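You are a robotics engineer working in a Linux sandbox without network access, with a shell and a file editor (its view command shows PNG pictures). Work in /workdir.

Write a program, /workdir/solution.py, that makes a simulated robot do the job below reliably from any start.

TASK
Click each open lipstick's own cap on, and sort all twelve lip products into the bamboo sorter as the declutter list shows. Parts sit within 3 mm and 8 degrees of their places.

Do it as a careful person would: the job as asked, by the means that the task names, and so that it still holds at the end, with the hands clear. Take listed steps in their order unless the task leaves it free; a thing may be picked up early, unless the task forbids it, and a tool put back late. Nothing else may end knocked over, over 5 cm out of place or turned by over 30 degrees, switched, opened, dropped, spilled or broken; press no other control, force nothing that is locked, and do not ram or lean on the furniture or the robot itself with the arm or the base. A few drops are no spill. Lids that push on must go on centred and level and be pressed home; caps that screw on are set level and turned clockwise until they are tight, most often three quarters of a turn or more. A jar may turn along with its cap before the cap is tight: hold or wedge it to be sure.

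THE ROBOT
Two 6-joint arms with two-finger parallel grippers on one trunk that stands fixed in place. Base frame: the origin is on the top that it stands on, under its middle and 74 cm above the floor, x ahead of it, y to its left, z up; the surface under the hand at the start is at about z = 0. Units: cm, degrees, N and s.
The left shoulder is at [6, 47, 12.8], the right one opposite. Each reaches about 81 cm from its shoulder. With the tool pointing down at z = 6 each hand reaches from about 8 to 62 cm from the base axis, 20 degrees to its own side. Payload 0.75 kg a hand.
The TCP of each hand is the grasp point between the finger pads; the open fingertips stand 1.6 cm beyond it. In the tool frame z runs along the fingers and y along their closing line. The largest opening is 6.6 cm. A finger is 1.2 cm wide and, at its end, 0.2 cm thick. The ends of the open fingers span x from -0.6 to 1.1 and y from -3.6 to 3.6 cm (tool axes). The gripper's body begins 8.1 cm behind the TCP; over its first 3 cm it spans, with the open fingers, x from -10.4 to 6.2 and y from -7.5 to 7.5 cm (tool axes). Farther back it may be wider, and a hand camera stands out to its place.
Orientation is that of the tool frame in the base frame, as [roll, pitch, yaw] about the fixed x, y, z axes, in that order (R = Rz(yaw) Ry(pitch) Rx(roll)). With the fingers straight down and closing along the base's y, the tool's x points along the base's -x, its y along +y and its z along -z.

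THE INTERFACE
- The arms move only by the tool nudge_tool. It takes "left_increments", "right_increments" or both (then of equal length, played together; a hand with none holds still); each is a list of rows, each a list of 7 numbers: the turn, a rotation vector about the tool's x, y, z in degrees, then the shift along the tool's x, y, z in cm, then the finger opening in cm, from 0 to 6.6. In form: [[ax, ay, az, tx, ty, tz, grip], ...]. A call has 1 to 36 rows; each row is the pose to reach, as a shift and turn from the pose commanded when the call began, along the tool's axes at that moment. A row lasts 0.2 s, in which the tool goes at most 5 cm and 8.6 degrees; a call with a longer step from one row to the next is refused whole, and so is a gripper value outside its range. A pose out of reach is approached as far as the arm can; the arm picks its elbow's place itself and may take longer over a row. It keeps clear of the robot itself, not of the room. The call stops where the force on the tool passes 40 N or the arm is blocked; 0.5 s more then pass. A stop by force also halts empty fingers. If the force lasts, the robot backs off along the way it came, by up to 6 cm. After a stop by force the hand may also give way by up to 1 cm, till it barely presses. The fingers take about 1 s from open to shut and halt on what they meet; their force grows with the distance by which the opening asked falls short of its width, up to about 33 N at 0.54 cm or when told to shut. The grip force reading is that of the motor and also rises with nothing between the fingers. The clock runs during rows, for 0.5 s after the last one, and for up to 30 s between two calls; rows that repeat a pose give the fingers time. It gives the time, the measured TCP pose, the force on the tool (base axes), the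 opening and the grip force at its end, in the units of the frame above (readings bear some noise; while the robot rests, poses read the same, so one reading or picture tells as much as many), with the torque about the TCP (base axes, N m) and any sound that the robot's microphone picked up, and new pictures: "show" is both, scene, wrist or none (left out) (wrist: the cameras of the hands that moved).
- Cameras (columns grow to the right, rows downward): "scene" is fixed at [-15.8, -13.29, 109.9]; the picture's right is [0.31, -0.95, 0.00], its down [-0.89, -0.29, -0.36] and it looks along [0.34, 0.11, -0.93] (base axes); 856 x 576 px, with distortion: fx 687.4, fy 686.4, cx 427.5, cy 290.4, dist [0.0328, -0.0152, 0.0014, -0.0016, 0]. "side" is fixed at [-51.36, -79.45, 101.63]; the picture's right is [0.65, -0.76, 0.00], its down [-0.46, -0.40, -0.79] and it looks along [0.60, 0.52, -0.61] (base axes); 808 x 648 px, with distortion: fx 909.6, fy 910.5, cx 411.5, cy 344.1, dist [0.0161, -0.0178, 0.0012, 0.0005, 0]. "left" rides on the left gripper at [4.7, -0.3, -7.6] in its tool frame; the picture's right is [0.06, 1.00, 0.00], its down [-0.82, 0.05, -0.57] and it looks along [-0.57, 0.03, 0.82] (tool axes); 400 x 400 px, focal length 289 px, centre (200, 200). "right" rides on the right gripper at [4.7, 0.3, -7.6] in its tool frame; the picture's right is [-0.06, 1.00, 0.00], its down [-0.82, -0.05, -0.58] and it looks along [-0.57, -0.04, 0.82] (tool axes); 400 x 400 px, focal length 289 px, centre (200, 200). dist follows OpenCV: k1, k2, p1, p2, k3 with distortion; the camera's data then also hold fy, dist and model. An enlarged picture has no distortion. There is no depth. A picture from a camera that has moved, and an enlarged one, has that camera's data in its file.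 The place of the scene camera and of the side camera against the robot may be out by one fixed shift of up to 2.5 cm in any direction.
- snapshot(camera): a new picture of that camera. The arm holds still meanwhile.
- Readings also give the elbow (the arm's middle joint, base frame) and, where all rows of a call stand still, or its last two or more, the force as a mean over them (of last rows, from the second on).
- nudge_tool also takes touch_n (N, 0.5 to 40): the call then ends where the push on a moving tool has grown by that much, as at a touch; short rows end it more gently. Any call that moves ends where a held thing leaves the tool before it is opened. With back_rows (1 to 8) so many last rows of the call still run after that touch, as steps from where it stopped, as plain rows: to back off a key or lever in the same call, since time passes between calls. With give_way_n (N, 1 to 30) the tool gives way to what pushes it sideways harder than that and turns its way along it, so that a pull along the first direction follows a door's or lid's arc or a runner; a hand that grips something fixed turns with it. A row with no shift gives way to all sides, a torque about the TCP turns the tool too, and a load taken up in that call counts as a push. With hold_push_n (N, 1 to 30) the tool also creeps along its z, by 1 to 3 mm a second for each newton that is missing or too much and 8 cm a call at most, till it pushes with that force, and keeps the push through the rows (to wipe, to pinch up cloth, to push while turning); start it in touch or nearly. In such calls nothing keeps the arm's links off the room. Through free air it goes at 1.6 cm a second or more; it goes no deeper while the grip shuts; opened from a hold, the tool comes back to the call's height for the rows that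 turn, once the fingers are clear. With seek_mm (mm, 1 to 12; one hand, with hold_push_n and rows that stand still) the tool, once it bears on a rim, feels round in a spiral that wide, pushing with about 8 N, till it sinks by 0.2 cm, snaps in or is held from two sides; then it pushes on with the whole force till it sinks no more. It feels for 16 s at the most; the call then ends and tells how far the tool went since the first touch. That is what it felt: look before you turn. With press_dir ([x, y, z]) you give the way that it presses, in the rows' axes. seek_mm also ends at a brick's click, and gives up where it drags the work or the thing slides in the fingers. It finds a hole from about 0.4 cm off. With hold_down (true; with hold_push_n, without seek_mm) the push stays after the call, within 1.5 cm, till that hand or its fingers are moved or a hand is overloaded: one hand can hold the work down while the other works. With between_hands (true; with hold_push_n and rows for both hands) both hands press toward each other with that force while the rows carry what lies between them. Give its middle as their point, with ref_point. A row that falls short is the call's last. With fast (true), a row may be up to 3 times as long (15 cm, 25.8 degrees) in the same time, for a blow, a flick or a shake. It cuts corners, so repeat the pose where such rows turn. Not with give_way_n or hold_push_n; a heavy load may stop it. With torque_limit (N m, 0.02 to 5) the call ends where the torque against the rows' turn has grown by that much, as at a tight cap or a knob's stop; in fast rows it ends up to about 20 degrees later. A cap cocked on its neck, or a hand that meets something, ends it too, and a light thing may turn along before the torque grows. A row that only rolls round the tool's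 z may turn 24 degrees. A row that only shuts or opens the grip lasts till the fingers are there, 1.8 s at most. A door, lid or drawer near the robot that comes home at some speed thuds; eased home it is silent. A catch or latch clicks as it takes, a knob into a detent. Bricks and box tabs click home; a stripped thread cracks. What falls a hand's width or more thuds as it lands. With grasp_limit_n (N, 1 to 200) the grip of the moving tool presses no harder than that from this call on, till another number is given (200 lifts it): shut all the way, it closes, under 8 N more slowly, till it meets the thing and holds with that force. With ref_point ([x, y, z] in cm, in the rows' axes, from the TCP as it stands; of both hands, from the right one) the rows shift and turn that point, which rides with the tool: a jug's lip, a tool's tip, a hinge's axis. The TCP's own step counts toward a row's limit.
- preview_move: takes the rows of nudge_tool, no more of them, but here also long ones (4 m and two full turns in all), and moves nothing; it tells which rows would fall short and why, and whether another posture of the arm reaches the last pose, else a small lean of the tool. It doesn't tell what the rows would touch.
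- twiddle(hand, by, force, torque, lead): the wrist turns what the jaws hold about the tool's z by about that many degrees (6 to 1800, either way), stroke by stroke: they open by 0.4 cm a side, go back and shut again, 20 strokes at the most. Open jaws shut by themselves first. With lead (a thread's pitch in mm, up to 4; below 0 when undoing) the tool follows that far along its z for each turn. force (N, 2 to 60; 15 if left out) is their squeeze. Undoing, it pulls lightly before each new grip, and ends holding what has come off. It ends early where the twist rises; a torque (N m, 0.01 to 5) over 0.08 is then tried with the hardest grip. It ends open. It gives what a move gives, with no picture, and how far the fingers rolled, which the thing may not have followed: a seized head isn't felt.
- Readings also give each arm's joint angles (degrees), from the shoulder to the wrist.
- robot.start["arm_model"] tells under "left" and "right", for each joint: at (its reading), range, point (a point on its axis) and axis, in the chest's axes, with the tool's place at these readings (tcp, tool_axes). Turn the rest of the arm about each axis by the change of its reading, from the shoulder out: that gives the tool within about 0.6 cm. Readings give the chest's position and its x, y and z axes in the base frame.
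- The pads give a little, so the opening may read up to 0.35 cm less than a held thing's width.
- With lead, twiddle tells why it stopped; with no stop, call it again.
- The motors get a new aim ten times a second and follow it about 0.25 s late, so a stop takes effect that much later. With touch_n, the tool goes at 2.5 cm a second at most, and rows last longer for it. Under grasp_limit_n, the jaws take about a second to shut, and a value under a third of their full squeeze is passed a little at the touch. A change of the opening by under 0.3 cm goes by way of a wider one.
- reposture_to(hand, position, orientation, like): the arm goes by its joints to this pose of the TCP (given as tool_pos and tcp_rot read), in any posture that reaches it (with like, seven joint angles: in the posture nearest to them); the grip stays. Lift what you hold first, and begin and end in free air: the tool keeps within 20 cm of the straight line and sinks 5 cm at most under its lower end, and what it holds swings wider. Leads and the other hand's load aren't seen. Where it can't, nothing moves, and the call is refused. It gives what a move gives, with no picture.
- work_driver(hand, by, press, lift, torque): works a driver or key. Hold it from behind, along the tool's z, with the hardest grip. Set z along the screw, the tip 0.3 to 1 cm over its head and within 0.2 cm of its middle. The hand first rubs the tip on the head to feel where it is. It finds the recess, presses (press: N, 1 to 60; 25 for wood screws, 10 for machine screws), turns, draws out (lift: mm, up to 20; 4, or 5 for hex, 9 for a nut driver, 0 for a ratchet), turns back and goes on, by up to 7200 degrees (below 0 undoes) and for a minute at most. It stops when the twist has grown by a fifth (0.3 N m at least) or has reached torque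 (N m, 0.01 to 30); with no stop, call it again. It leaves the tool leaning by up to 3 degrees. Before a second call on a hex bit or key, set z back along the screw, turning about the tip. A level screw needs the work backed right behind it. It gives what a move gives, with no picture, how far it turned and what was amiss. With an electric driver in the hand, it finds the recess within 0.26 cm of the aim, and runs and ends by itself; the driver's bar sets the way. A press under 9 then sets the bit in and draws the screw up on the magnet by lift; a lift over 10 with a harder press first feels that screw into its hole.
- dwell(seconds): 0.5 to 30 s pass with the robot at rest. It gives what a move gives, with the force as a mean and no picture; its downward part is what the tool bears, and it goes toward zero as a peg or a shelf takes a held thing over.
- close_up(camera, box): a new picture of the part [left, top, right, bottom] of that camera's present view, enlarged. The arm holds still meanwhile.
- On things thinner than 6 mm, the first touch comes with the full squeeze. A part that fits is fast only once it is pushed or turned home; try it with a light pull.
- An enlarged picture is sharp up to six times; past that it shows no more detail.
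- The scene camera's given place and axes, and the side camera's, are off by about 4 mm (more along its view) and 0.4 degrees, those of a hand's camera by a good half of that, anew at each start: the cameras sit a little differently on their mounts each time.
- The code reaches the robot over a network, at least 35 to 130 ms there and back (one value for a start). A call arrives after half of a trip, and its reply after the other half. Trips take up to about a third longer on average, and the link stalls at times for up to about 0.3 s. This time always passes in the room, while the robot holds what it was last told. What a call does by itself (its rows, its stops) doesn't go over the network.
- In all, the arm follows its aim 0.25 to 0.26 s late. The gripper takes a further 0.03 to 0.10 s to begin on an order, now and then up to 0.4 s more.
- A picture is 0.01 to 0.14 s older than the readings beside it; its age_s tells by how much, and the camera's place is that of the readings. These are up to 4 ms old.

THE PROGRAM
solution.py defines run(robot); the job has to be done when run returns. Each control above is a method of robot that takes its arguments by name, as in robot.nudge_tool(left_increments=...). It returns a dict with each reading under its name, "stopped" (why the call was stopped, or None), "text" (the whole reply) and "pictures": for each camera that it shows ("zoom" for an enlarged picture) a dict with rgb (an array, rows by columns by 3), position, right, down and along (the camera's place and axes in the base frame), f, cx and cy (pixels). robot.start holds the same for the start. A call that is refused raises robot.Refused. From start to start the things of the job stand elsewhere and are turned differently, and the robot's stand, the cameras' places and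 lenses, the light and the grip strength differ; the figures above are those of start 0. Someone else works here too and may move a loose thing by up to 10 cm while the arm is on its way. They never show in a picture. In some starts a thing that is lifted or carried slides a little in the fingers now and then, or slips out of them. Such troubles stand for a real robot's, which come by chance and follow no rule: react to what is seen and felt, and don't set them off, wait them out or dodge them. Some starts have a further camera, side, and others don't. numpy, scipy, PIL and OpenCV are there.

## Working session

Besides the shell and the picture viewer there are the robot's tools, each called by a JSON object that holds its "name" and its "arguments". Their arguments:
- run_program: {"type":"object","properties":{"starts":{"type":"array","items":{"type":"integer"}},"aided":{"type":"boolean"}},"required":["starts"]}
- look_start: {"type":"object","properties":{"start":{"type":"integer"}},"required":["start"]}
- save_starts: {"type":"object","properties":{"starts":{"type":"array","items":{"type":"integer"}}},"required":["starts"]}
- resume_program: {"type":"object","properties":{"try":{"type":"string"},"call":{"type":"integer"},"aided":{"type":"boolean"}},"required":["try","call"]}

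Start 0 reads:
time_s: 0.0
left_tool_pos: [33.48, 41.34, 32.6]
left_tcp_rot: [179.8, -0.7, -180.0]
left_contact_force: [0.6, -0.1, -0.4]
left_ft_torque: [0.03, 0.03, 0.0]
left_gripper_width: 6.57
left_grasp_force: 0.0
left_joint angles: [11.7, -11.7, 0.0, 83.9, -0.1, 108.6, 11.6]
left_elbow: [6.03, 47.09, 43.52]
right_tool_pos: [39.54, -47.05, 20.36]
right_tcp_rot: [-179.9, -0.8, -179.8]
right_contact_force: [-0.7, 0.0, -0.1]
right_ft_torque: [-0.03, 0.01, 0.05]
right_gripper_width: 6.6
right_grasp_force: 0.1
right_joint angles: [0.0, -3.8, 0.0, 99.1, -0.1, 85.4, -0.2]
right_elbow: [10.02, -47.05, 43.02]
chest position: [0.01, 0.01, 12.79]
chest axes: [[1.0, 0.0, 0.0], [0.0, 1.0, 0.0], [0.0, 0.0, 1.0]]
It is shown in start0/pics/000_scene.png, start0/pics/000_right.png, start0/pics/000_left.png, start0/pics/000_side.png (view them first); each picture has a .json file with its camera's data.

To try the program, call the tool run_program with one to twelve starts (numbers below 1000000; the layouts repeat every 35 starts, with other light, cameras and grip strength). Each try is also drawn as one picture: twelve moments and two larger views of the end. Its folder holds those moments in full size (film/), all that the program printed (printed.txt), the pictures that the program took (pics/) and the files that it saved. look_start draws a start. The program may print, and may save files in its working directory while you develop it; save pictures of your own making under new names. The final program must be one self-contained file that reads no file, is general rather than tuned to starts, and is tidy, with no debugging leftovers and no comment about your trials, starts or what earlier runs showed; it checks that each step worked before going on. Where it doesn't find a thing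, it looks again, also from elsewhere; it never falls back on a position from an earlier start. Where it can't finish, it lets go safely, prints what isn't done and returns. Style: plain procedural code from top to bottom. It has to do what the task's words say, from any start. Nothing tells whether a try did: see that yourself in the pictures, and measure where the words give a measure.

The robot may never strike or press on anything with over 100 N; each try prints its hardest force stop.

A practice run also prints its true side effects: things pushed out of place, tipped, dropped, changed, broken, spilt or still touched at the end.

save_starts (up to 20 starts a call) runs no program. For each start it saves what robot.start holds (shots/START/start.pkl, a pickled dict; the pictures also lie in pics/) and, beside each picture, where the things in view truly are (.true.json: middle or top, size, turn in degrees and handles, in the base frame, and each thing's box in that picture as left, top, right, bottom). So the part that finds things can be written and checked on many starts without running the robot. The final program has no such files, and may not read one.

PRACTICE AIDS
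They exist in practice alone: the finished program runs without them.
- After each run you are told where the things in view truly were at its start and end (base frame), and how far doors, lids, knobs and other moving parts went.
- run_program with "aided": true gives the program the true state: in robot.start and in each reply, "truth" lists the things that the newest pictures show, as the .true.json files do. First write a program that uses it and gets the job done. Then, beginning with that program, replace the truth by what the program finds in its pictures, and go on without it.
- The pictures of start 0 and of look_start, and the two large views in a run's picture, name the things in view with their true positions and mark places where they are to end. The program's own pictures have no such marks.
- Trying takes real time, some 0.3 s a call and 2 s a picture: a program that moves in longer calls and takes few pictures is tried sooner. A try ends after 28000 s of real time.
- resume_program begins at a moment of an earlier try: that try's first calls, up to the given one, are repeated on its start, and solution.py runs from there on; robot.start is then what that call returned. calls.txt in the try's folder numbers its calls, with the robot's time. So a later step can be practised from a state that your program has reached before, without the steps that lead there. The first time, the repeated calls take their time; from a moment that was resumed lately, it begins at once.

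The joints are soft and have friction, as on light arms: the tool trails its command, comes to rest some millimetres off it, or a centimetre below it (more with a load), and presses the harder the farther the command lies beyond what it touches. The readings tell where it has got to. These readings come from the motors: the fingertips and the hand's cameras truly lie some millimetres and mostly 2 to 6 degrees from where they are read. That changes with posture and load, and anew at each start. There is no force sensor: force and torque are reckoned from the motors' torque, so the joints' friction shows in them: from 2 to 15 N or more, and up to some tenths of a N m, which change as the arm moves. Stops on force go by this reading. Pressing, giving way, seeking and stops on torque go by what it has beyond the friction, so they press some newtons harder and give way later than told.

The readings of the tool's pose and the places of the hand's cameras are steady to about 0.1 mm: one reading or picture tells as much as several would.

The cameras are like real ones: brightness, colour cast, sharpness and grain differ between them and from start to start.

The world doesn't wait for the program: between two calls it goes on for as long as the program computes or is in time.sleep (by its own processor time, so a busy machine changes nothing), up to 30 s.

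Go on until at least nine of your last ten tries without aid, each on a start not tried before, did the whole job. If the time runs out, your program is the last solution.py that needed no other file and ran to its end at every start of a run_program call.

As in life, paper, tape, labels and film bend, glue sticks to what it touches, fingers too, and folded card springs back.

```bash
cd /workdir; ls -laR . | head -60; cat start0/pics/*.json; nproc; free -g; python3 -V; pip list 2>/dev/null
```

```text
.:
total 16
drwxr-xr-x  4 agent agent 4096 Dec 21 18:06 .
drwxr-xr-x 22 root  root  4096 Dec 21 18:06 ..
drwxr-xr-x  2 agent agent 4096 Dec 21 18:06 pics
drwxr-xr-x  3 agent agent 4096 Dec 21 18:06 start0

./pics:
total 8
drwxr-xr-x 2 agent agent 4096 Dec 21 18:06 .
drwxr-xr-x 4 agent agent 4096 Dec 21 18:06 ..

./start0:
total 12
drwxr-xr-x 3 agent agent 4096 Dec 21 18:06 .
drwxr-xr-x 4 agent agent 4096 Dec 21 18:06 ..
drwxr-xr-x 2 agent agent 4096 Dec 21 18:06 pics

./start0/pics:
total 1660
drwxr-xr-x 2 agent agent   4096 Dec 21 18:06 .
drwxr-xr-x 3 agent agent   4096 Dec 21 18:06 ..
-rw-r--r-- 1 agent agent    192 Jan  1  1970 000_left.json
-rw-r--r-- 1 agent agent 174259 Jan  1  1970 000_left.png
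-rw-r--r-- 1 agent agent    198 Jan  1  1970 000_right.json
-rw-r--r-- 1 agent agent 180241 Jan  1  1970 000_right.png
-rw-r--r-- 1 agent agent    275 Jan  1  1970 000_scene.json
-rw-r--r-- 1 agent agent 647482 Jan  1  1970 000_scene.png
-rw-r--r-- 1 agent agent    276 Jan  1  1970 000_side.json
-rw-r--r-- 1 agent agent 662126 Jan  1  1970 000_side.png
{"position": [28.85, 41.02, 40.2], "right": [-0.0593, 0.9982, 0.0058], "down": [0.8239, 0.0456, 0.565], "along": [0.5637, 0.0384, -0.8251], "f": 288.9, "cx": 200.0, "cy": 200.0, "age_s": 0.05}{"position": [34.91, -46.83, 27.96], "right": [0.0569, 0.9984, -0.0022], "down": [0.8244, -0.0457, 0.5641], "along": [0.5631, -0.0341, -0.8257], "f": 288.9, "cx": 200.0, "cy": 200.0, "age_s": 0.037}{"position": [-15.8, -13.29, 109.9], "right": [0.3104, -0.9506, 0.0], "down": [-0.8864, -0.2895, -0.3613], "along": [0.3434, 0.1121, -0.9325], "f": 687.4, "cx": 427.5, "cy": 290.4, "fy": 686.4, "dist": [0.0328, -0.0152, 0.0014, -0.0016, 0], "model": "radial", "age_s": 0.039}{"position": [-51.36, -79.45, 101.63], "right": [0.6521, -0.7581, 0.0], "down": [-0.4644, -0.3995, -0.7904], "along": [0.5992, 0.5155, -0.6126], "f": 909.6, "cx": 411.5, "cy": 344.1, "fy": 910.5, "dist": [0.0161, -0.0178, 0.0012, 0.0005, 0], "model": "radial", "age_s": 0.055}2
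               total        used        free      shared  buff/cache   available
Mem:               3           0           3           0           0           3
Swap:              0           0           0
Python 3.13.15
```

View /workdir/start0/pics/000_scene.png

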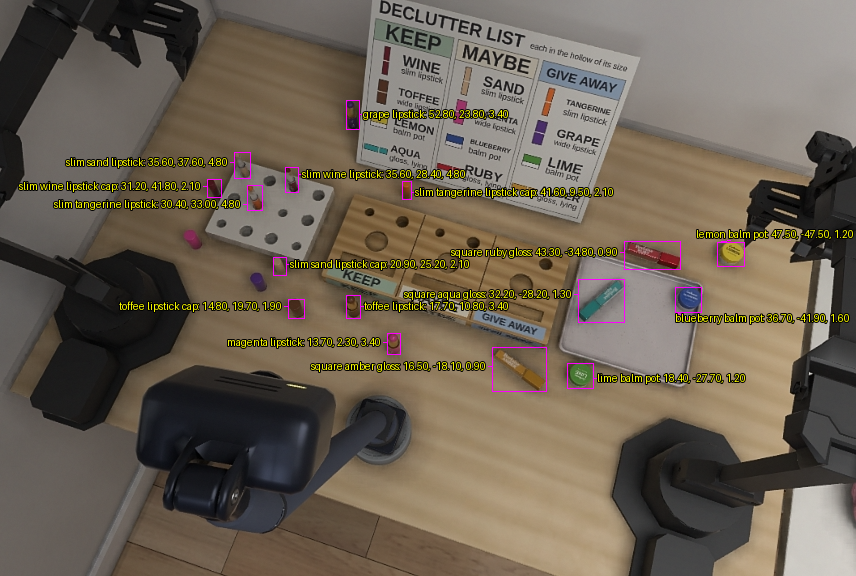

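View /workdir/start0/pics/000_right.png

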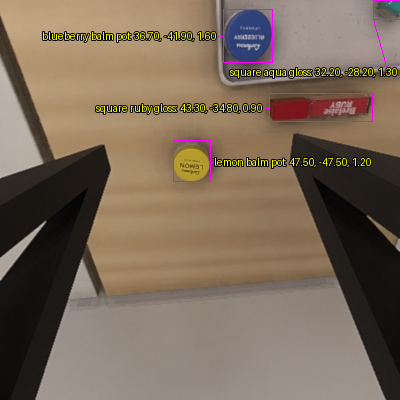

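View /workdir/start0/pics/000_left.png

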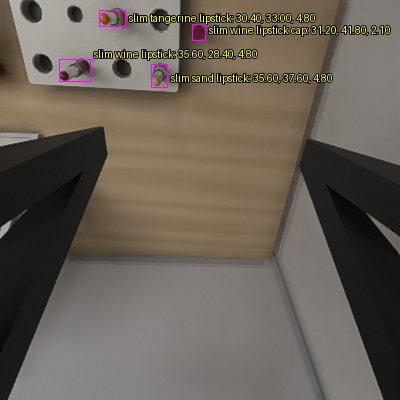

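View /workdir/start0/pics/000_side.png

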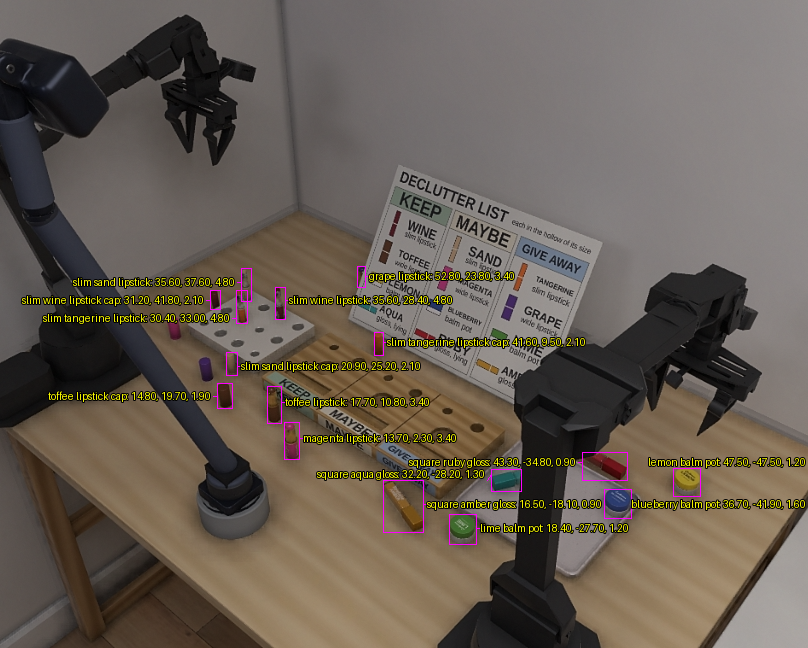

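{"name": "save_starts", "arguments": {"starts": [0,1,2,3,4,5,6,7,8,9,10,11,12,13,14,15,16,17,18,19]}}

```text
shots/0: start.pkl, pics/000_scene.true.json, pics/000_right.true.json, pics/000_left.true.json, pics/000_side.true.json
shots/1: start.pkl, pics/000_scene.true.json, pics/000_right.true.json, pics/000_left.true.json, pics/000_side.true.json
shots/2: start.pkl, pics/000_scene.true.json, pics/000_right.true.json, pics/000_left.true.json, pics/000_side.true.json
shots/3: start.pkl, pics/000_scene.true.json, pics/000_right.true.json, pics/000_left.true.json, pics/000_side.true.json
shots/4: start.pkl, pics/000_scene.true.json, pics/000_right.true.json, pics/000_left.true.json, pics/000_side.true.json
shots/5: start.pkl, pics/000_scene.true.json, pics/000_right.true.json, pics/000_left.true.json, pics/000_side.true.json
shots/6: start.pkl, pics/000_scene.true.json, pics/000_right.true.json, pics/000_left.true.json, pics/000_side.true.json
shots/7: start.pkl, pics/000_scene.true.json, pics/000_right.true.json, pics/000_left.true.json, pics/000_side.true.json
shots/8: start.pkl, pics/000_scene.true.json, pics/000_right.true.json, pics/000_left.true.json, pics/000_side.true.json
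shots/9: start.pkl, pics/000_scene.true.json, pics/000_right.true.json, pics/000_left.true.json, pics/000_side.true.json
shots/10: start.pkl, pics/000_scene.true.json, pics/000_right.true.json, pics/000_left.true.json, pics/000_side.true.json
shots/11: start.pkl, pics/000_scene.true.json, pics/000_right.true.json, pics/000_left.true.json, pics/000_side.true.json
shots/12: start.pkl, pics/000_scene.true.json, pics/000_right.true.json, pics/000_left.true.json, pics/000_side.true.json
shots/13: start.pkl, pics/000_scene.true.json, pics/000_right.true.json, pics/000_left.true.json, pics/000_side.true.json
shots/14: start.pkl, pics/000_scene.true.json, pics/000_right.true.json, pics/000_left.true.json, pics/000_side.true.json
shots/15: start.pkl, pics/000_scene.true.json, pics/000_right.true.json, pics/000_left.true.json, pics/000_side.true.json
shots/16: start.pkl, pics/000_scene.true.json, pics/000_right.true.json, pics/000_left.true.json, pics/000_side.true.json
shots/17: start.pkl, pics/000_scene.true.json, pics/000_right.true.json, pics/000_left.true.json, pics/000_side.true.json
shots/18: start.pkl, pics/000_scene.true.json, pics/000_right.true.json, pics/000_left.true.json, pics/000_side.true.json
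shots/19: start.pkl, pics/000_scene.true.json, pics/000_right.true.json, pics/000_left.true.json, pics/000_side.true.json
```

View /workdir/shots/0/pics/000_scene.png

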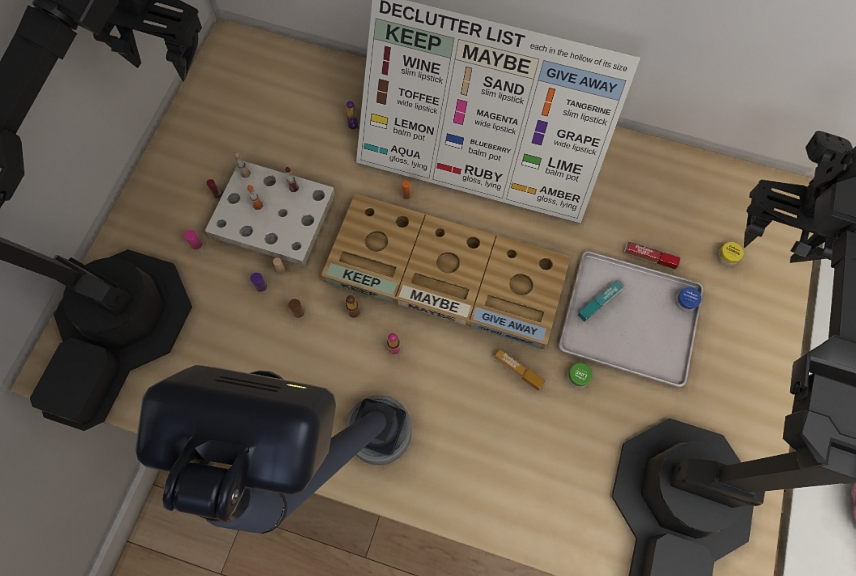

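{"name": "save_starts", "arguments": {"starts": [20,21,22,23,24,25,26,27,28,29,30,31,32,33,34]}}

```text
shots/20: start.pkl, pics/000_scene.true.json, pics/000_right.true.json, pics/000_left.true.json, pics/000_side.true.json
shots/21: start.pkl, pics/000_scene.true.json, pics/000_right.true.json, pics/000_left.true.json, pics/000_side.true.json
shots/22: start.pkl, pics/000_scene.true.json, pics/000_right.true.json, pics/000_left.true.json, pics/000_side.true.json
shots/23: start.pkl, pics/000_scene.true.json, pics/000_right.true.json, pics/000_left.true.json, pics/000_side.true.json
shots/24: start.pkl, pics/000_scene.true.json, pics/000_right.true.json, pics/000_left.true.json, pics/000_side.true.json
shots/25: start.pkl, pics/000_scene.true.json, pics/000_right.true.json, pics/000_left.true.json, pics/000_side.true.json
shots/26: start.pkl, pics/000_scene.true.json, pics/000_right.true.json, pics/000_left.true.json, pics/000_side.true.json
shots/27: start.pkl, pics/000_scene.true.json, pics/000_right.true.json, pics/000_left.true.json, pics/000_side.true.json
shots/28: start.pkl, pics/000_scene.true.json, pics/000_right.true.json, pics/000_left.true.json, pics/000_side.true.json
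shots/29: start.pkl, pics/000_scene.true.json, pics/000_right.true.json, pics/000_left.true.json, pics/000_side.true.json
shots/30: start.pkl, pics/000_scene.true.json, pics/000_right.true.json, pics/000_left.true.json, pics/000_side.true.json
shots/31: start.pkl, pics/000_scene.true.json, pics/000_right.true.json, pics/000_left.true.json, pics/000_side.true.json
shots/32: start.pkl, pics/000_scene.true.json, pics/000_right.true.json, pics/000_left.true.json, pics/000_side.true.json
shots/33: start.pkl, pics/000_scene.true.json, pics/000_right.true.json, pics/000_left.true.json, pics/000_side.true.json
shots/34: start.pkl, pics/000_scene.true.json, pics/000_right.true.json, pics/000_left.true.json, pics/000_side.true.json
```

```bash
cd /workdir; mkdir -p v; cat > mont.py <<'E'
import sys, cv2, numpy as np
def mont(files, out, cols, scale=1.0):
    ims=[cv2.imread(f) if isinstance(f,str) else f for f in files]
    ims=[cv2.resize(i,None,fx=scale,fy=scale,interpolation=cv2.INTER_AREA if scale<1 else cv2.INTER_CUBIC) for i in ims]
    h=max(i.shape[0] for i in ims); w=max(i.shape[1] for i in ims)
    rows=(len(ims)+cols-1)//cols
    M=np.zeros((rows*h,cols*w,3),np.uint8)
    for k,i in enumerate(ims):
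        M[(k//cols)*h:(k//cols)*h+i.shape[0],(k%cols)*w:(k%cols)*w+i.shape[1]]=i
    cv2.imwrite(out,M)
if __name__=='__main__':
    mont(sys.argv[4:],sys.argv[1],int(sys.argv[2]),float(sys.argv[3]))
E
python3 mont.py v/a.png 2 1 shots/{1,2,3,4}/pics/000_scene.png; python3 mont.py v/b.png 3 0.75 shots/{5,6,7,8,9,10,11,12,13}/pics/000_scene.png
```

```text
(no output)
```

View /workdir/v/a.png

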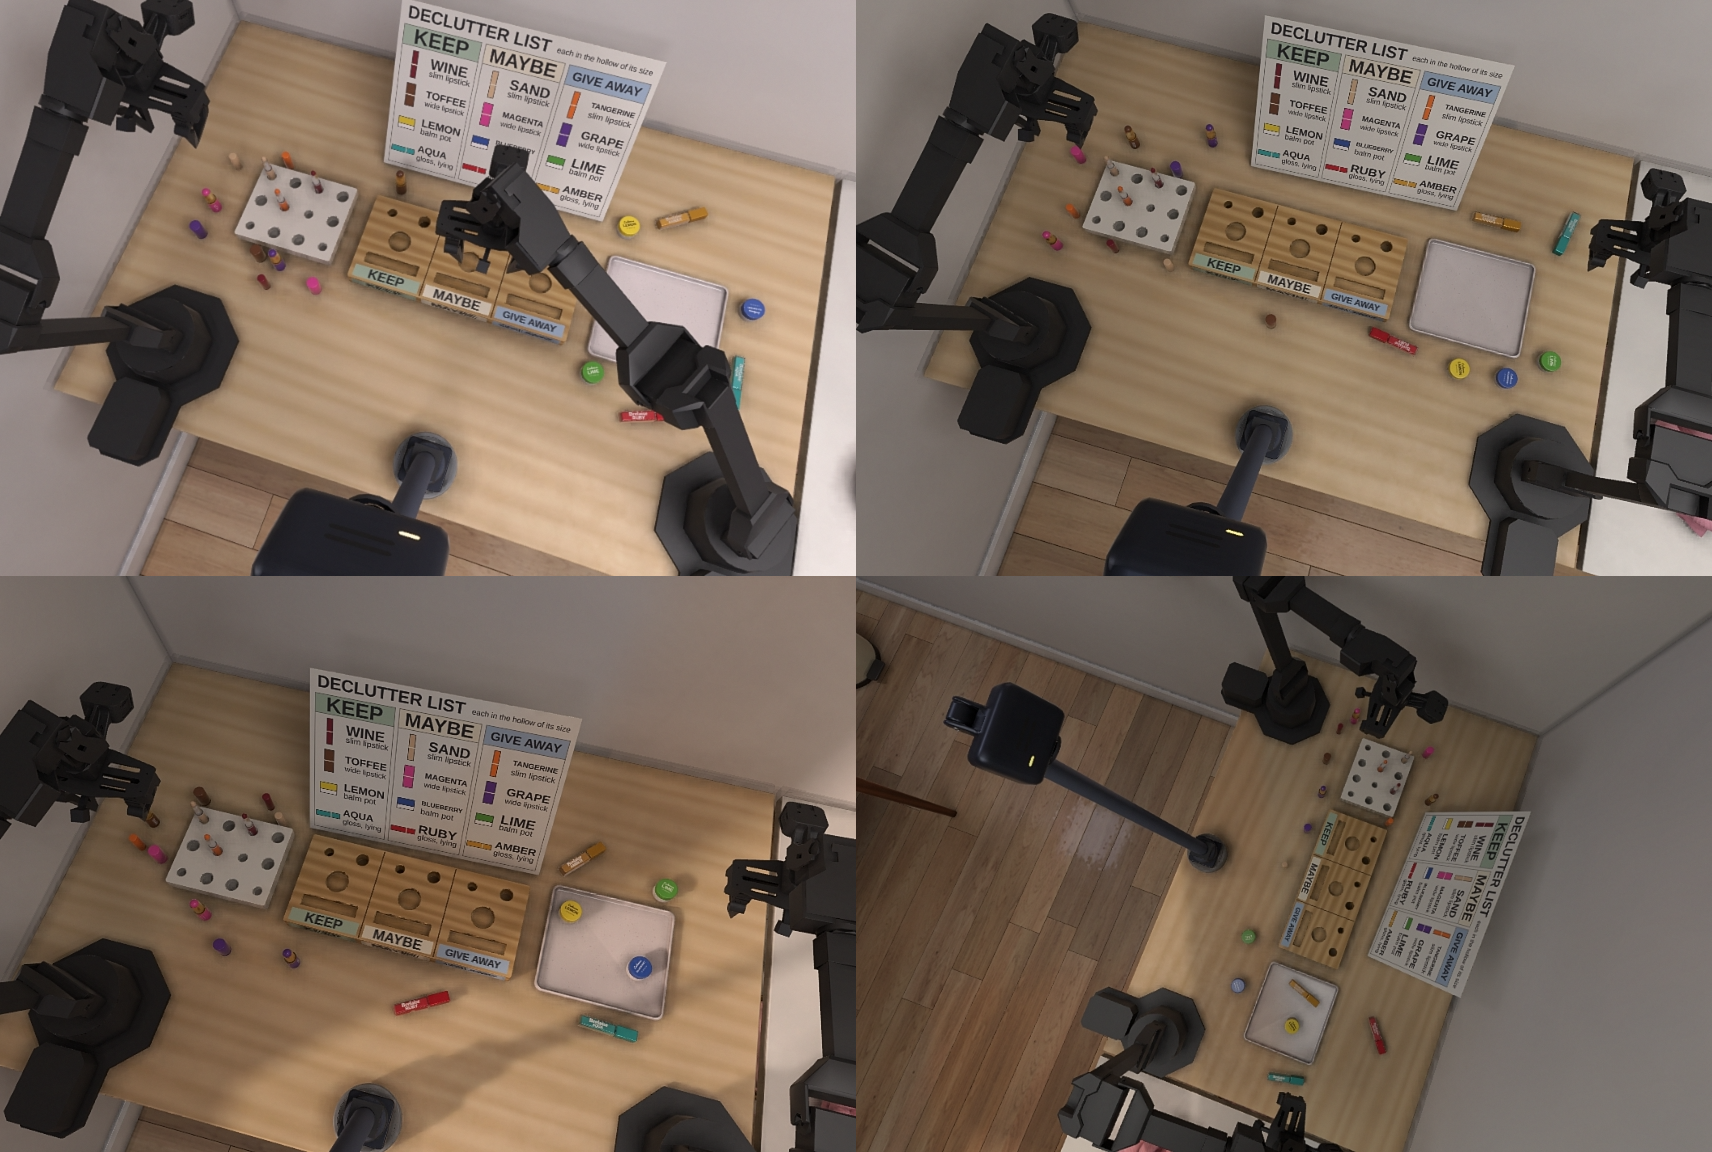

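View /workdir/v/b.png

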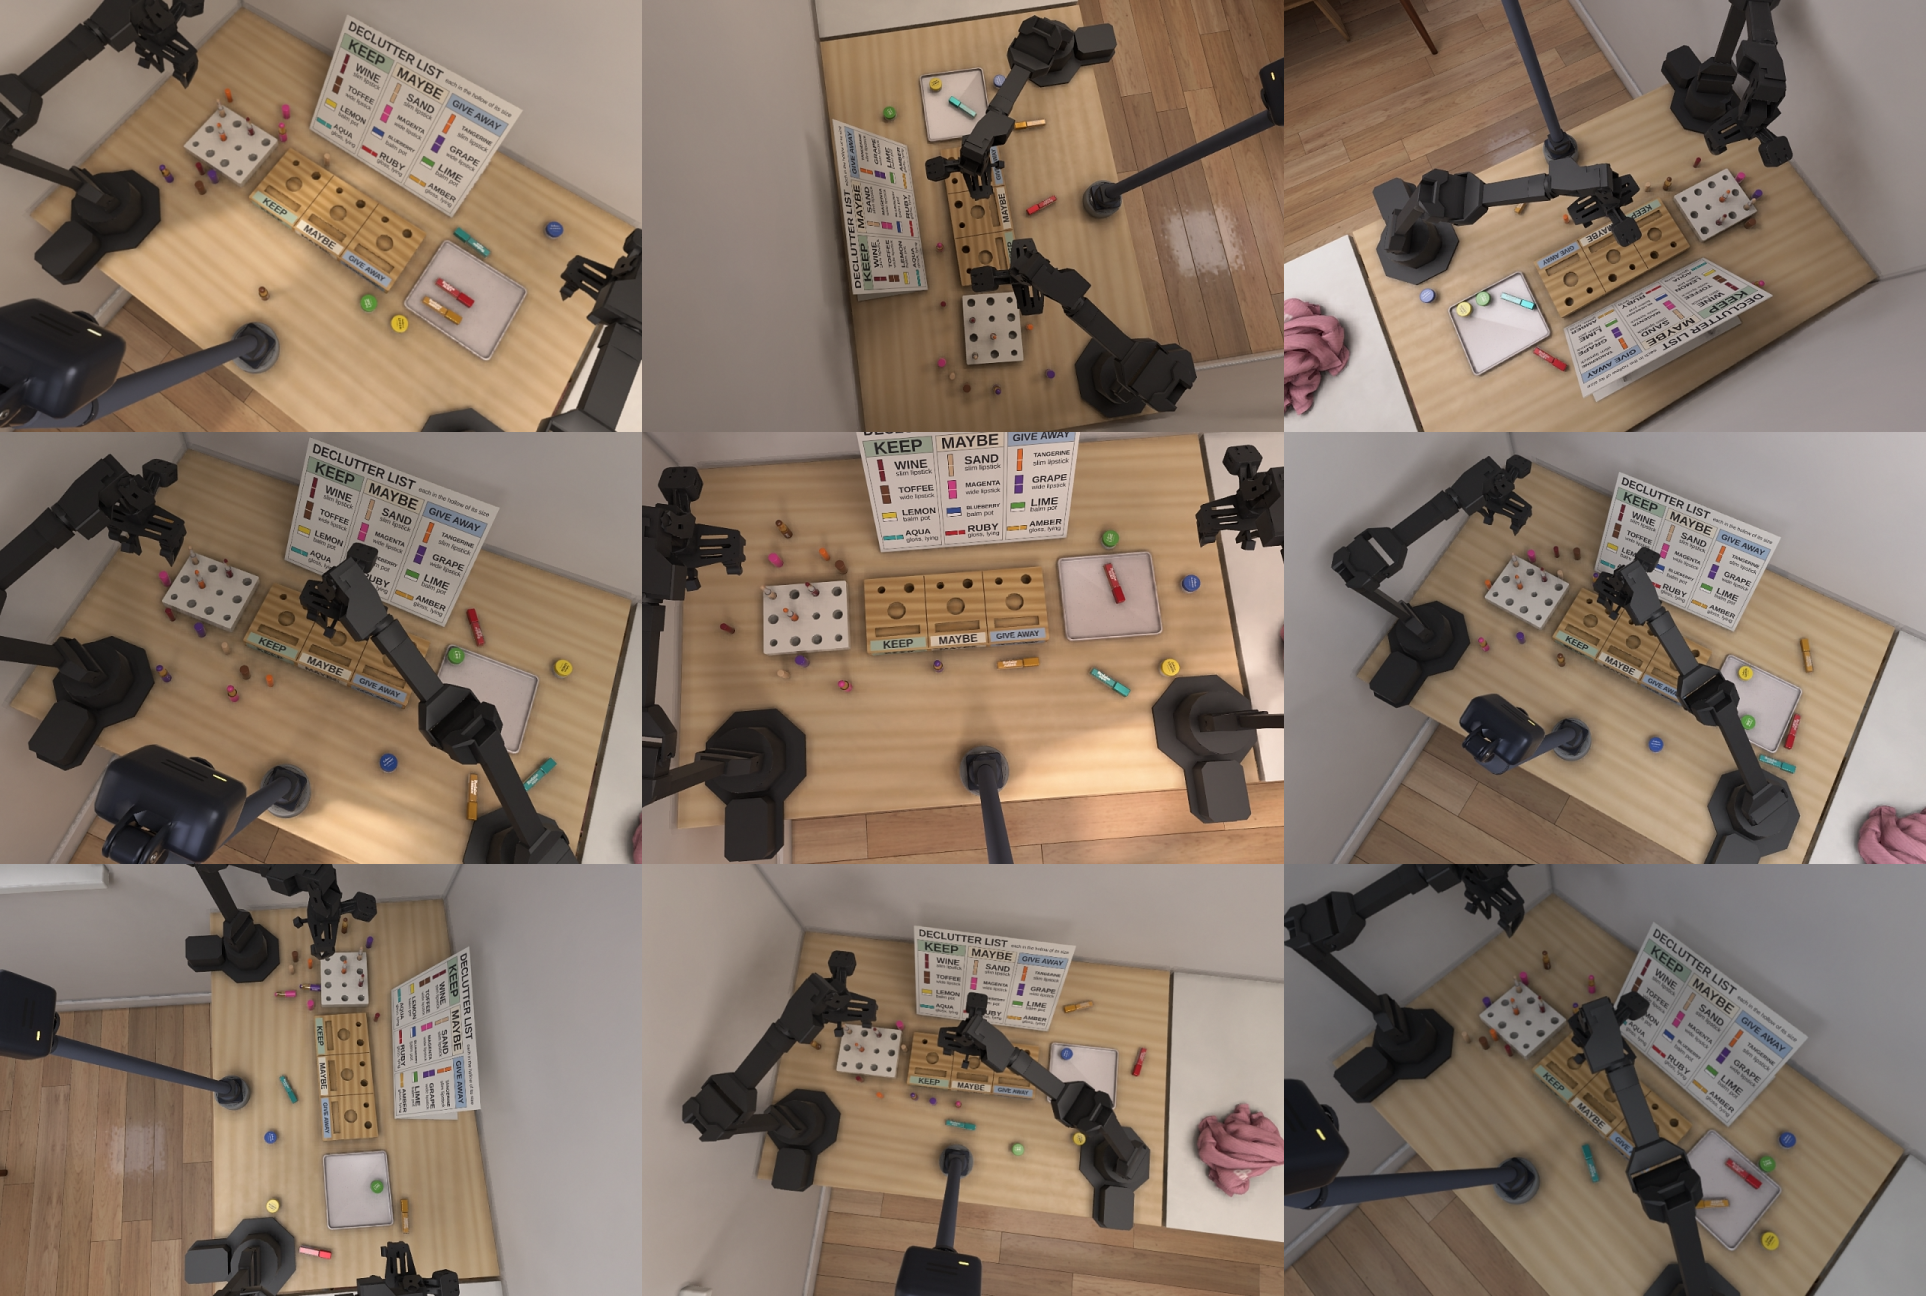

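```bash
cd /workdir; cat > tab.py <<'E'
import json,glob,pickle,numpy as np
allt={}
for s in range(35):
    T={}
    for f in glob.glob(f'shots/{s}/pics/*.true.json'):
        j=json.load(open(f))
        for k in j:
            if k not in('time_s','things'): print(s,k,j[k])
        for t in j['things']: T[t['name']]=t
    allt[s]=T
    d=pickle.load(open(f'shots/{s}/start.pkl','rb'))
    print(s,len(T),list(d['pictures']),'L',d['left_tool_pos'],'R',d['right_tool_pos'],np.round(d['right_tcp_rot']),'cam',d['pictures']['scene']['position'],d['pictures']['scene']['f'], d['arm_model']['left']['point'][0])
names=sorted({n for T in allt.values() for n in T})
for n in names:
    P=np.array([T[n]['centre'] for T in allt.values() if n in T])
    print(n,len(P),P.min(0),P.max(0),{tuple(T[n]['size']) for T in allt.values() if n in T},{T[n]['tilt'] for T in allt.values() if n in T})
pickle.dump(allt,open('allt.pkl','wb'))
for s in range(35):
    T=allt[s]
    print(s,[T.get(n,{}).get('centre') for n in ['slim wine lipstick','slim sand lipstick','slim tangerine lipstick']],T['slim wine lipstick']['yaw'] if 'slim wine lipstick' in T else None)
E
python3 tab.py; python3 mont.py v/b.png 4 0.56 shots/{14..34}/pics/000_scene.png
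```

```text
0 16 ['scene', 'right', 'left', 'side'] L [33.48, 41.34, 32.6] R [39.54, -47.05, 20.36] [-180.   -1. -180.] cam [-15.8  -13.29 109.9 ] 687.4 [6.0, 47.0, -4.8]
1 16 ['scene', 'right', 'left', 'side'] L [28.97, 44.25, 34.3] R [28.87, 0.1, 21.87] [-179.   -0. -180.] cam [ -8.71  -2.55 109.13] 655.3 [6.0, 47.0, -4.8]
2 16 ['scene', 'right', 'left', 'side'] L [32.91, 40.57, 31.59] R [39.53, -46.96, 20.35] [-180.   -1. -180.] cam [ -5.25  -5.3  115.34] 619.7 [6.0, 47.0, -4.8]
3 16 ['scene', 'right', 'left', 'side'] L [28.96, 41.05, 29.16] R [39.54, -46.88, 20.35] [ 180.   -1. -180.] cam [ -1.44  -7.82 109.02] 660.9 [6.0, 47.0, -4.8]
4 16 ['scene', 'right', 'left', 'side'] L [28.49, 38.99, 26.55] R [39.53, -47.08, 20.33] [-180.   -1.  180.] cam [ 25.89  -7.19 118.15] 441.4 [6.0, 47.0, -4.8]
5 16 ['scene', 'right', 'left', 'side'] L [33.22, 44.11, 24.9] R [39.54, -46.9, 20.35] [ 180.   -1. -180.] cam [ -3.12 -21.44 108.67] 659.1 [6.0, 47.0, -4.8]
6 16 ['scene', 'right', 'left', 'side'] L [29.19, 19.97, 31.39] R [34.78, -6.04, 21.9] [-179.   -1. -180.] cam [ 43.77  27.86 142.  ] 680.7 [6.0, 47.0, -4.8]
7 16 ['scene', 'right', 'left', 'side'] L [30.39, 28.73, 29.94] R [28.82, -1.22, 21.92] [-179.   -0. -180.] cam [ 53.92 -13.32 108.  ] 531.7 [6.0, 47.0, -4.8]
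8 16 ['scene', 'right', 'left', 'side'] L [26.56, 36.96, 28.92] R [28.92, 0.14, 21.95] [-179.   -0. -180.] cam [-14.84 -13.02 112.87] 712.6 [6.0, 47.0, -4.8]
9 16 ['scene', 'right', 'left', 'side'] L [36.49, 41.85, 31.22] R [39.54, -46.94, 20.33] [-180.   -1.  180.] cam [  4.14   2.25 114.71] 707.7 [6.0, 47.0, -4.8]
10 16 ['scene', 'right', 'left', 'side'] L [34.89, 36.59, 24.44] R [28.89, 0.64, 21.88] [-179.   -0. -180.] cam [-18.23 -21.82 145.64] 768.2 [6.0, 47.0, -4.8]
11 16 ['scene', 'right', 'left', 'side'] L [29.34, 29.87, 32.78] R [39.55, -47.04, 20.33] [-180.   -1. -180.] cam [ 24.8  -21.85 113.76] 493.7 [6.0, 47.0, -4.8]
12 16 ['scene', 'right', 'left', 'side'] L [30.87, 28.27, 31.57] R [28.92, -0.06, 22.09] [-180.   -0. -180.] cam [  4.37  -0.54 119.67] 517.7 [6.0, 47.0, -4.8]
13 16 ['scene', 'right', 'left', 'side'] L [34.0, 34.27, 32.1] R [28.86, -0.53, 21.91] [-179.   -0. -180.] cam [ -0.33 -26.99 106.49] 601.6 [6.0, 47.0, -4.8]
14 16 ['scene', 'right', 'left', 'side'] L [30.44, 45.86, 33.29] R [39.59, -46.93, 20.35] [ 180.   -1. -180.] cam [ 14.15   1.78 118.16] 573.6 [6.0, 47.0, -4.8]
15 16 ['scene', 'right', 'left', 'side'] L [32.24, 26.62, 24.88] R [28.86, -1.79, 21.92] [-179.   -0. -180.] cam [ 41.7    0.79 151.11] 768.2 [6.0, 47.0, -4.8]
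16 16 ['scene', 'right', 'left', 'side'] L [41.54, 40.9, 25.57] R [28.88, -0.4, 21.88] [-179.   -0. -180.] cam [ -2.45  -1.13 110.54] 741.4 [6.0, 47.0, -4.8]
17 16 ['scene', 'right', 'left', 'side'] L [29.75, 45.42, 24.64] R [39.54, -47.04, 20.34] [-180.   -1. -180.] cam [  0.51  -7.26 108.97] 678.8 [6.0, 47.0, -4.8]
18 16 ['scene', 'right', 'left', 'side'] L [30.91, 36.81, 34.24] R [39.56, -47.04, 20.37] [-180.   -1.  180.] cam [ -2.73 -26.   113.14] 614.7 [6.0, 47.0, -4.8]
19 16 ['scene', 'right', 'left', 'side'] L [32.4, 26.5, 29.72] R [28.93, -0.09, 21.91] [-179.   -0. -180.] cam [  6.    -2.61 110.81] 686.7 [6.0, 47.0, -4.8]
20 16 ['scene', 'right', 'left', 'side'] L [31.66, 32.44, 30.62] R [28.86, -1.78, 21.89] [-179.   -0. -180.] cam [ -3.64 -18.08 107.2 ] 616.8 [6.0, 47.0, -4.8]
21 16 ['scene', 'right', 'left', 'side'] L [27.62, 22.14, 32.15] R [39.51, -46.96, 20.31] [-180.   -1.  180.] cam [ -0.2  -14.92 109.68] 707.1 [6.0, 47.0, -4.8]
22 16 ['scene', 'right', 'left', 'side'] L [35.89, 37.53, 26.75] R [39.51, -46.91, 20.32] [180.  -1. 180.] cam [  1.09 -14.69 114.35] 464.2 [6.0, 47.0, -4.8]
23 16 ['scene', 'right', 'left', 'side'] L [30.32, 28.83, 32.58] R [28.85, -0.1, 21.91] [-179.   -0. -180.] cam [-10.76 -36.72 139.53] 768.2 [6.0, 47.0, -4.8]
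24 16 ['scene', 'right', 'left', 'side'] L [32.55, 38.18, 27.65] R [35.19, -2.99, 21.83] [-179.   -0. -180.] cam [  4.6  -13.48 113.35] 632.4 [6.0, 47.0, -4.8]
25 16 ['scene', 'right', 'left', 'side'] L [27.24, 22.64, 31.66] R [28.91, -0.67, 21.86] [-179.   -0. -180.] cam [ 48.33  39.69 147.94] 717.8 [6.0, 47.0, -4.8]
26 16 ['scene', 'right', 'left', 'side'] L [33.23, 36.33, 30.98] R [39.56, -46.98, 20.33] [-180.   -1. -180.] cam [ -9.64   8.73 110.57] 712.5 [6.0, 47.0, -4.8]
27 16 ['scene', 'right', 'left', 'side'] L [29.77, 34.28, 28.96] R [39.54, -46.88, 20.34] [ 180.   -1. -180.] cam [-17.83   0.2  113.63] 761.9 [6.0, 47.0, -4.8]
28 16 ['scene', 'right', 'left', 'side'] L [36.27, 38.01, 27.18] R [34.92, -5.02, 21.91] [-179.   -0. -180.] cam [  3.59   2.17 117.14] 592.4 [6.0, 47.0, -4.8]
29 16 ['scene', 'right', 'left', 'side'] L [40.15, 34.12, 22.14] R [28.9, -1.15, 21.9] [-179.   -0. -180.] cam [ -3.22 -11.59 112.03] 732.5 [6.0, 47.0, -4.8]
30 16 ['scene', 'right', 'left', 'side'] L [36.71, 19.75, 22.04] R [33.9, -9.7, 25.3] [-179.   -0. -180.] cam [ 17.46 -30.57 115.66] 537.3 [6.0, 47.0, -4.8]
31 16 ['scene', 'right', 'left', 'side'] L [41.28, 35.51, 22.08] R [34.58, -6.95, 24.61] [-179.   -1. -180.] cam [  1.36   9.55 110.99] 498.2 [6.0, 47.0, -4.8]
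32 16 ['scene', 'right', 'left', 'side'] L [35.92, 40.19, 26.72] R [39.57, -47.05, 20.36] [-180.   -1. -180.] cam [ 11.3    5.19 112.89] 606.9 [6.0, 47.0, -4.8]
33 16 ['scene', 'right', 'left', 'side'] L [33.05, 25.6, 28.62] R [33.74, -10.27, 21.94] [-179.   -1. -180.] cam [ 28.47 -34.16 114.23] 482.1 [6.0, 47.0, -4.8]
34 16 ['scene', 'right', 'left', 'side'] L [36.21, 20.65, 22.06] R [33.59, -10.76, 24.97] [-179.   -1. -180.] cam [ 35.49  28.47 108.54] 509.4 [6.0, 47.0, -4.8]
blueberry balm pot 35 [  8.9 -54.6   1.2] [ 60.9 -14.2   1.6] {(3.6, 3.6, 2.4)} {0}
grape lipstick 35 [ 7.5 -3.7  1. ] [58.3 48.7  3.4] {(2.0, 2.0, 6.8)} {0, 90}
lemon balm pot 35 [ 10.2 -55.6   1.2] [ 58.3 -14.    1.6] {(3.6, 3.6, 2.4)} {0}
lime balm pot 35 [  5.6 -55.9   1.2] [ 60.1 -14.2   1.6] {(3.6, 3.6, 2.4)} {0}
magenta lipstick 35 [10.2 -2.5  1. ] [59.7 50.8  3.4] {(2.0, 2.0, 6.8)} {0, 90}
slim sand lipstick 35 [28.5 35.7  4.8] [42.4 47.6  4.8] {(1.4, 1.4, 8.3)} {0}
slim sand lipstick cap 35 [16.4  4.4  2.1] [48.8 50.2  2.1] {(1.4, 1.4, 4.2)} {0}
slim tangerine lipstick 35 [24.4 30.8  4.8] [36.9 43.   4.8] {(1.4, 1.4, 8.3)} {0}
slim tangerine lipstick cap 35 [14.1 -8.1  0.7] [49.4 52.3  2.1] {(1.4, 1.4, 4.2)} {0, 90}
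slim wine lipstick 35 [29.8 26.6  4.8] [42.  38.4  4.8] {(1.4, 1.4, 8.3)} {0}
slim wine lipstick cap 35 [14.2  5.1  2.1] [50.4 52.4  2.1] {(1.4, 1.4, 4.2)} {0}
square amber gloss 35 [  2.7 -53.4   0.9] [55.6  2.1  1.3] {(9.2, 1.7, 1.7)} {0}
square aqua gloss 35 [  5.1 -55.2   0.9] [58.4  0.2  1.3] {(9.2, 1.7, 1.7)} {0}
square ruby gloss 35 [  6.9 -53.    0.9] [59.9  9.9  1.3] {(9.2, 1.7, 1.7)} {0}
toffee lipstick 35 [10.1  5.6  3.4] [58.3 54.3  3.4] {(2.0, 2.0, 6.8)} {0}
toffee lipstick cap 35 [14.8 -0.1  1.9] [50.4 52.5  1.9] {(2.0, 2.0, 3.8)} {0}
0 [[35.6, 28.4, 4.8], [35.6, 37.6, 4.8], [30.4, 33.0, 4.8]] -90.0
1 [[40.6, 33.4, 4.8], [40.6, 42.6, 4.8], [35.4, 38.0, 4.8]] -90.0
2 [[40.6, 33.4, 4.8], [40.6, 42.6, 4.8], [35.4, 38.0, 4.8]] -90.0
3 [[40.6, 33.4, 4.8], [40.6, 42.6, 4.8], [35.4, 38.0, 4.8]] -90.0
4 [[40.6, 33.4, 4.8], [40.6, 42.6, 4.8], [35.4, 38.0, 4.8]] -90.0
5 [[40.6, 33.4, 4.8], [40.6, 42.6, 4.8], [35.4, 38.0, 4.8]] -90.0
6 [[41.3, 27.1, 4.8], [42.1, 36.2, 4.8], [36.5, 32.1, 4.8]] -95.0
7 [[40.6, 28.4, 4.8], [40.6, 37.6, 4.8], [35.4, 33.0, 4.8]] -90.0
8 [[40.6, 33.4, 4.8], [40.6, 42.6, 4.8], [35.4, 38.0, 4.8]] -90.0
9 [[40.6, 33.4, 4.8], [40.6, 42.6, 4.8], [35.4, 38.0, 4.8]] -90.0
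10 [[35.1, 28.2, 4.8], [35.3, 37.4, 4.8], [30.0, 32.9, 4.8]] -92.0
11 [[41.9, 32.6, 4.8], [42.4, 41.7, 4.8], [36.9, 37.4, 4.8]] -93.0
12 [[35.6, 28.4, 4.8], [35.6, 37.6, 4.8], [30.4, 33.0, 4.8]] -90.0
13 [[35.6, 28.4, 4.8], [35.6, 37.6, 4.8], [30.4, 33.0, 4.8]] -90.0
14 [[40.6, 33.4, 4.8], [40.6, 42.6, 4.8], [35.4, 38.0, 4.8]] -90.0
15 [[35.6, 28.4, 4.8], [35.6, 37.6, 4.8], [30.4, 33.0, 4.8]] -90.0
16 [[40.6, 33.4, 4.8], [40.6, 42.6, 4.8], [35.4, 38.0, 4.8]] -90.0
17 [[40.6, 33.4, 4.8], [40.6, 42.6, 4.8], [35.4, 38.0, 4.8]] -90.0
18 [[40.7, 32.5, 4.8], [40.7, 41.7, 4.8], [35.5, 37.1, 4.8]] -91.0
19 [[40.6, 33.4, 4.8], [40.6, 42.6, 4.8], [35.4, 38.0, 4.8]] -90.0
20 [[37.0, 28.8, 4.8], [36.5, 38.0, 4.8], [31.6, 33.1, 4.8]] -87.0
21 [[34.6, 33.0, 4.8], [34.3, 42.2, 4.8], [29.3, 37.4, 4.8]] -88.0
22 [[39.9, 32.6, 4.8], [39.6, 41.8, 4.8], [34.5, 37.1, 4.8]] -88.0
23 [[40.6, 28.4, 4.8], [40.6, 37.6, 4.8], [35.4, 33.0, 4.8]] -90.0
24 [[39.5, 26.6, 4.8], [40.9, 35.7, 4.8], [35.1, 32.0, 4.8]] -99.0
25 [[40.6, 33.4, 4.8], [40.6, 42.6, 4.8], [35.4, 38.0, 4.8]] -90.0
26 [[35.6, 38.4, 4.8], [35.6, 47.6, 4.8], [30.4, 43.0, 4.8]] -90.0
27 [[29.8, 33.7, 4.8], [29.5, 42.9, 4.8], [24.4, 38.1, 4.8]] -88.0
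28 [[40.6, 33.4, 4.8], [40.6, 42.6, 4.8], [35.4, 38.0, 4.8]] -90.0
29 [[42.0, 33.3, 4.8], [40.8, 42.5, 4.8], [36.2, 37.2, 4.8]] -83.0
30 [[37.7, 36.0, 4.8], [28.5, 36.0, 4.8], [33.1, 30.8, 4.8]] 0.0
31 [[40.6, 28.4, 4.8], [40.6, 37.6, 4.8], [35.4, 33.0, 4.8]] -90.0
32 [[38.4, 32.1, 4.8], [40.2, 41.1, 4.8], [34.2, 37.6, 4.8]] -101.0
33 [[40.6, 28.4, 4.8], [40.6, 37.6, 4.8], [35.4, 33.0, 4.8]] -90.0
34 [[40.6, 28.4, 4.8], [40.6, 37.6, 4.8], [35.4, 33.0, 4.8]] -90.0
```

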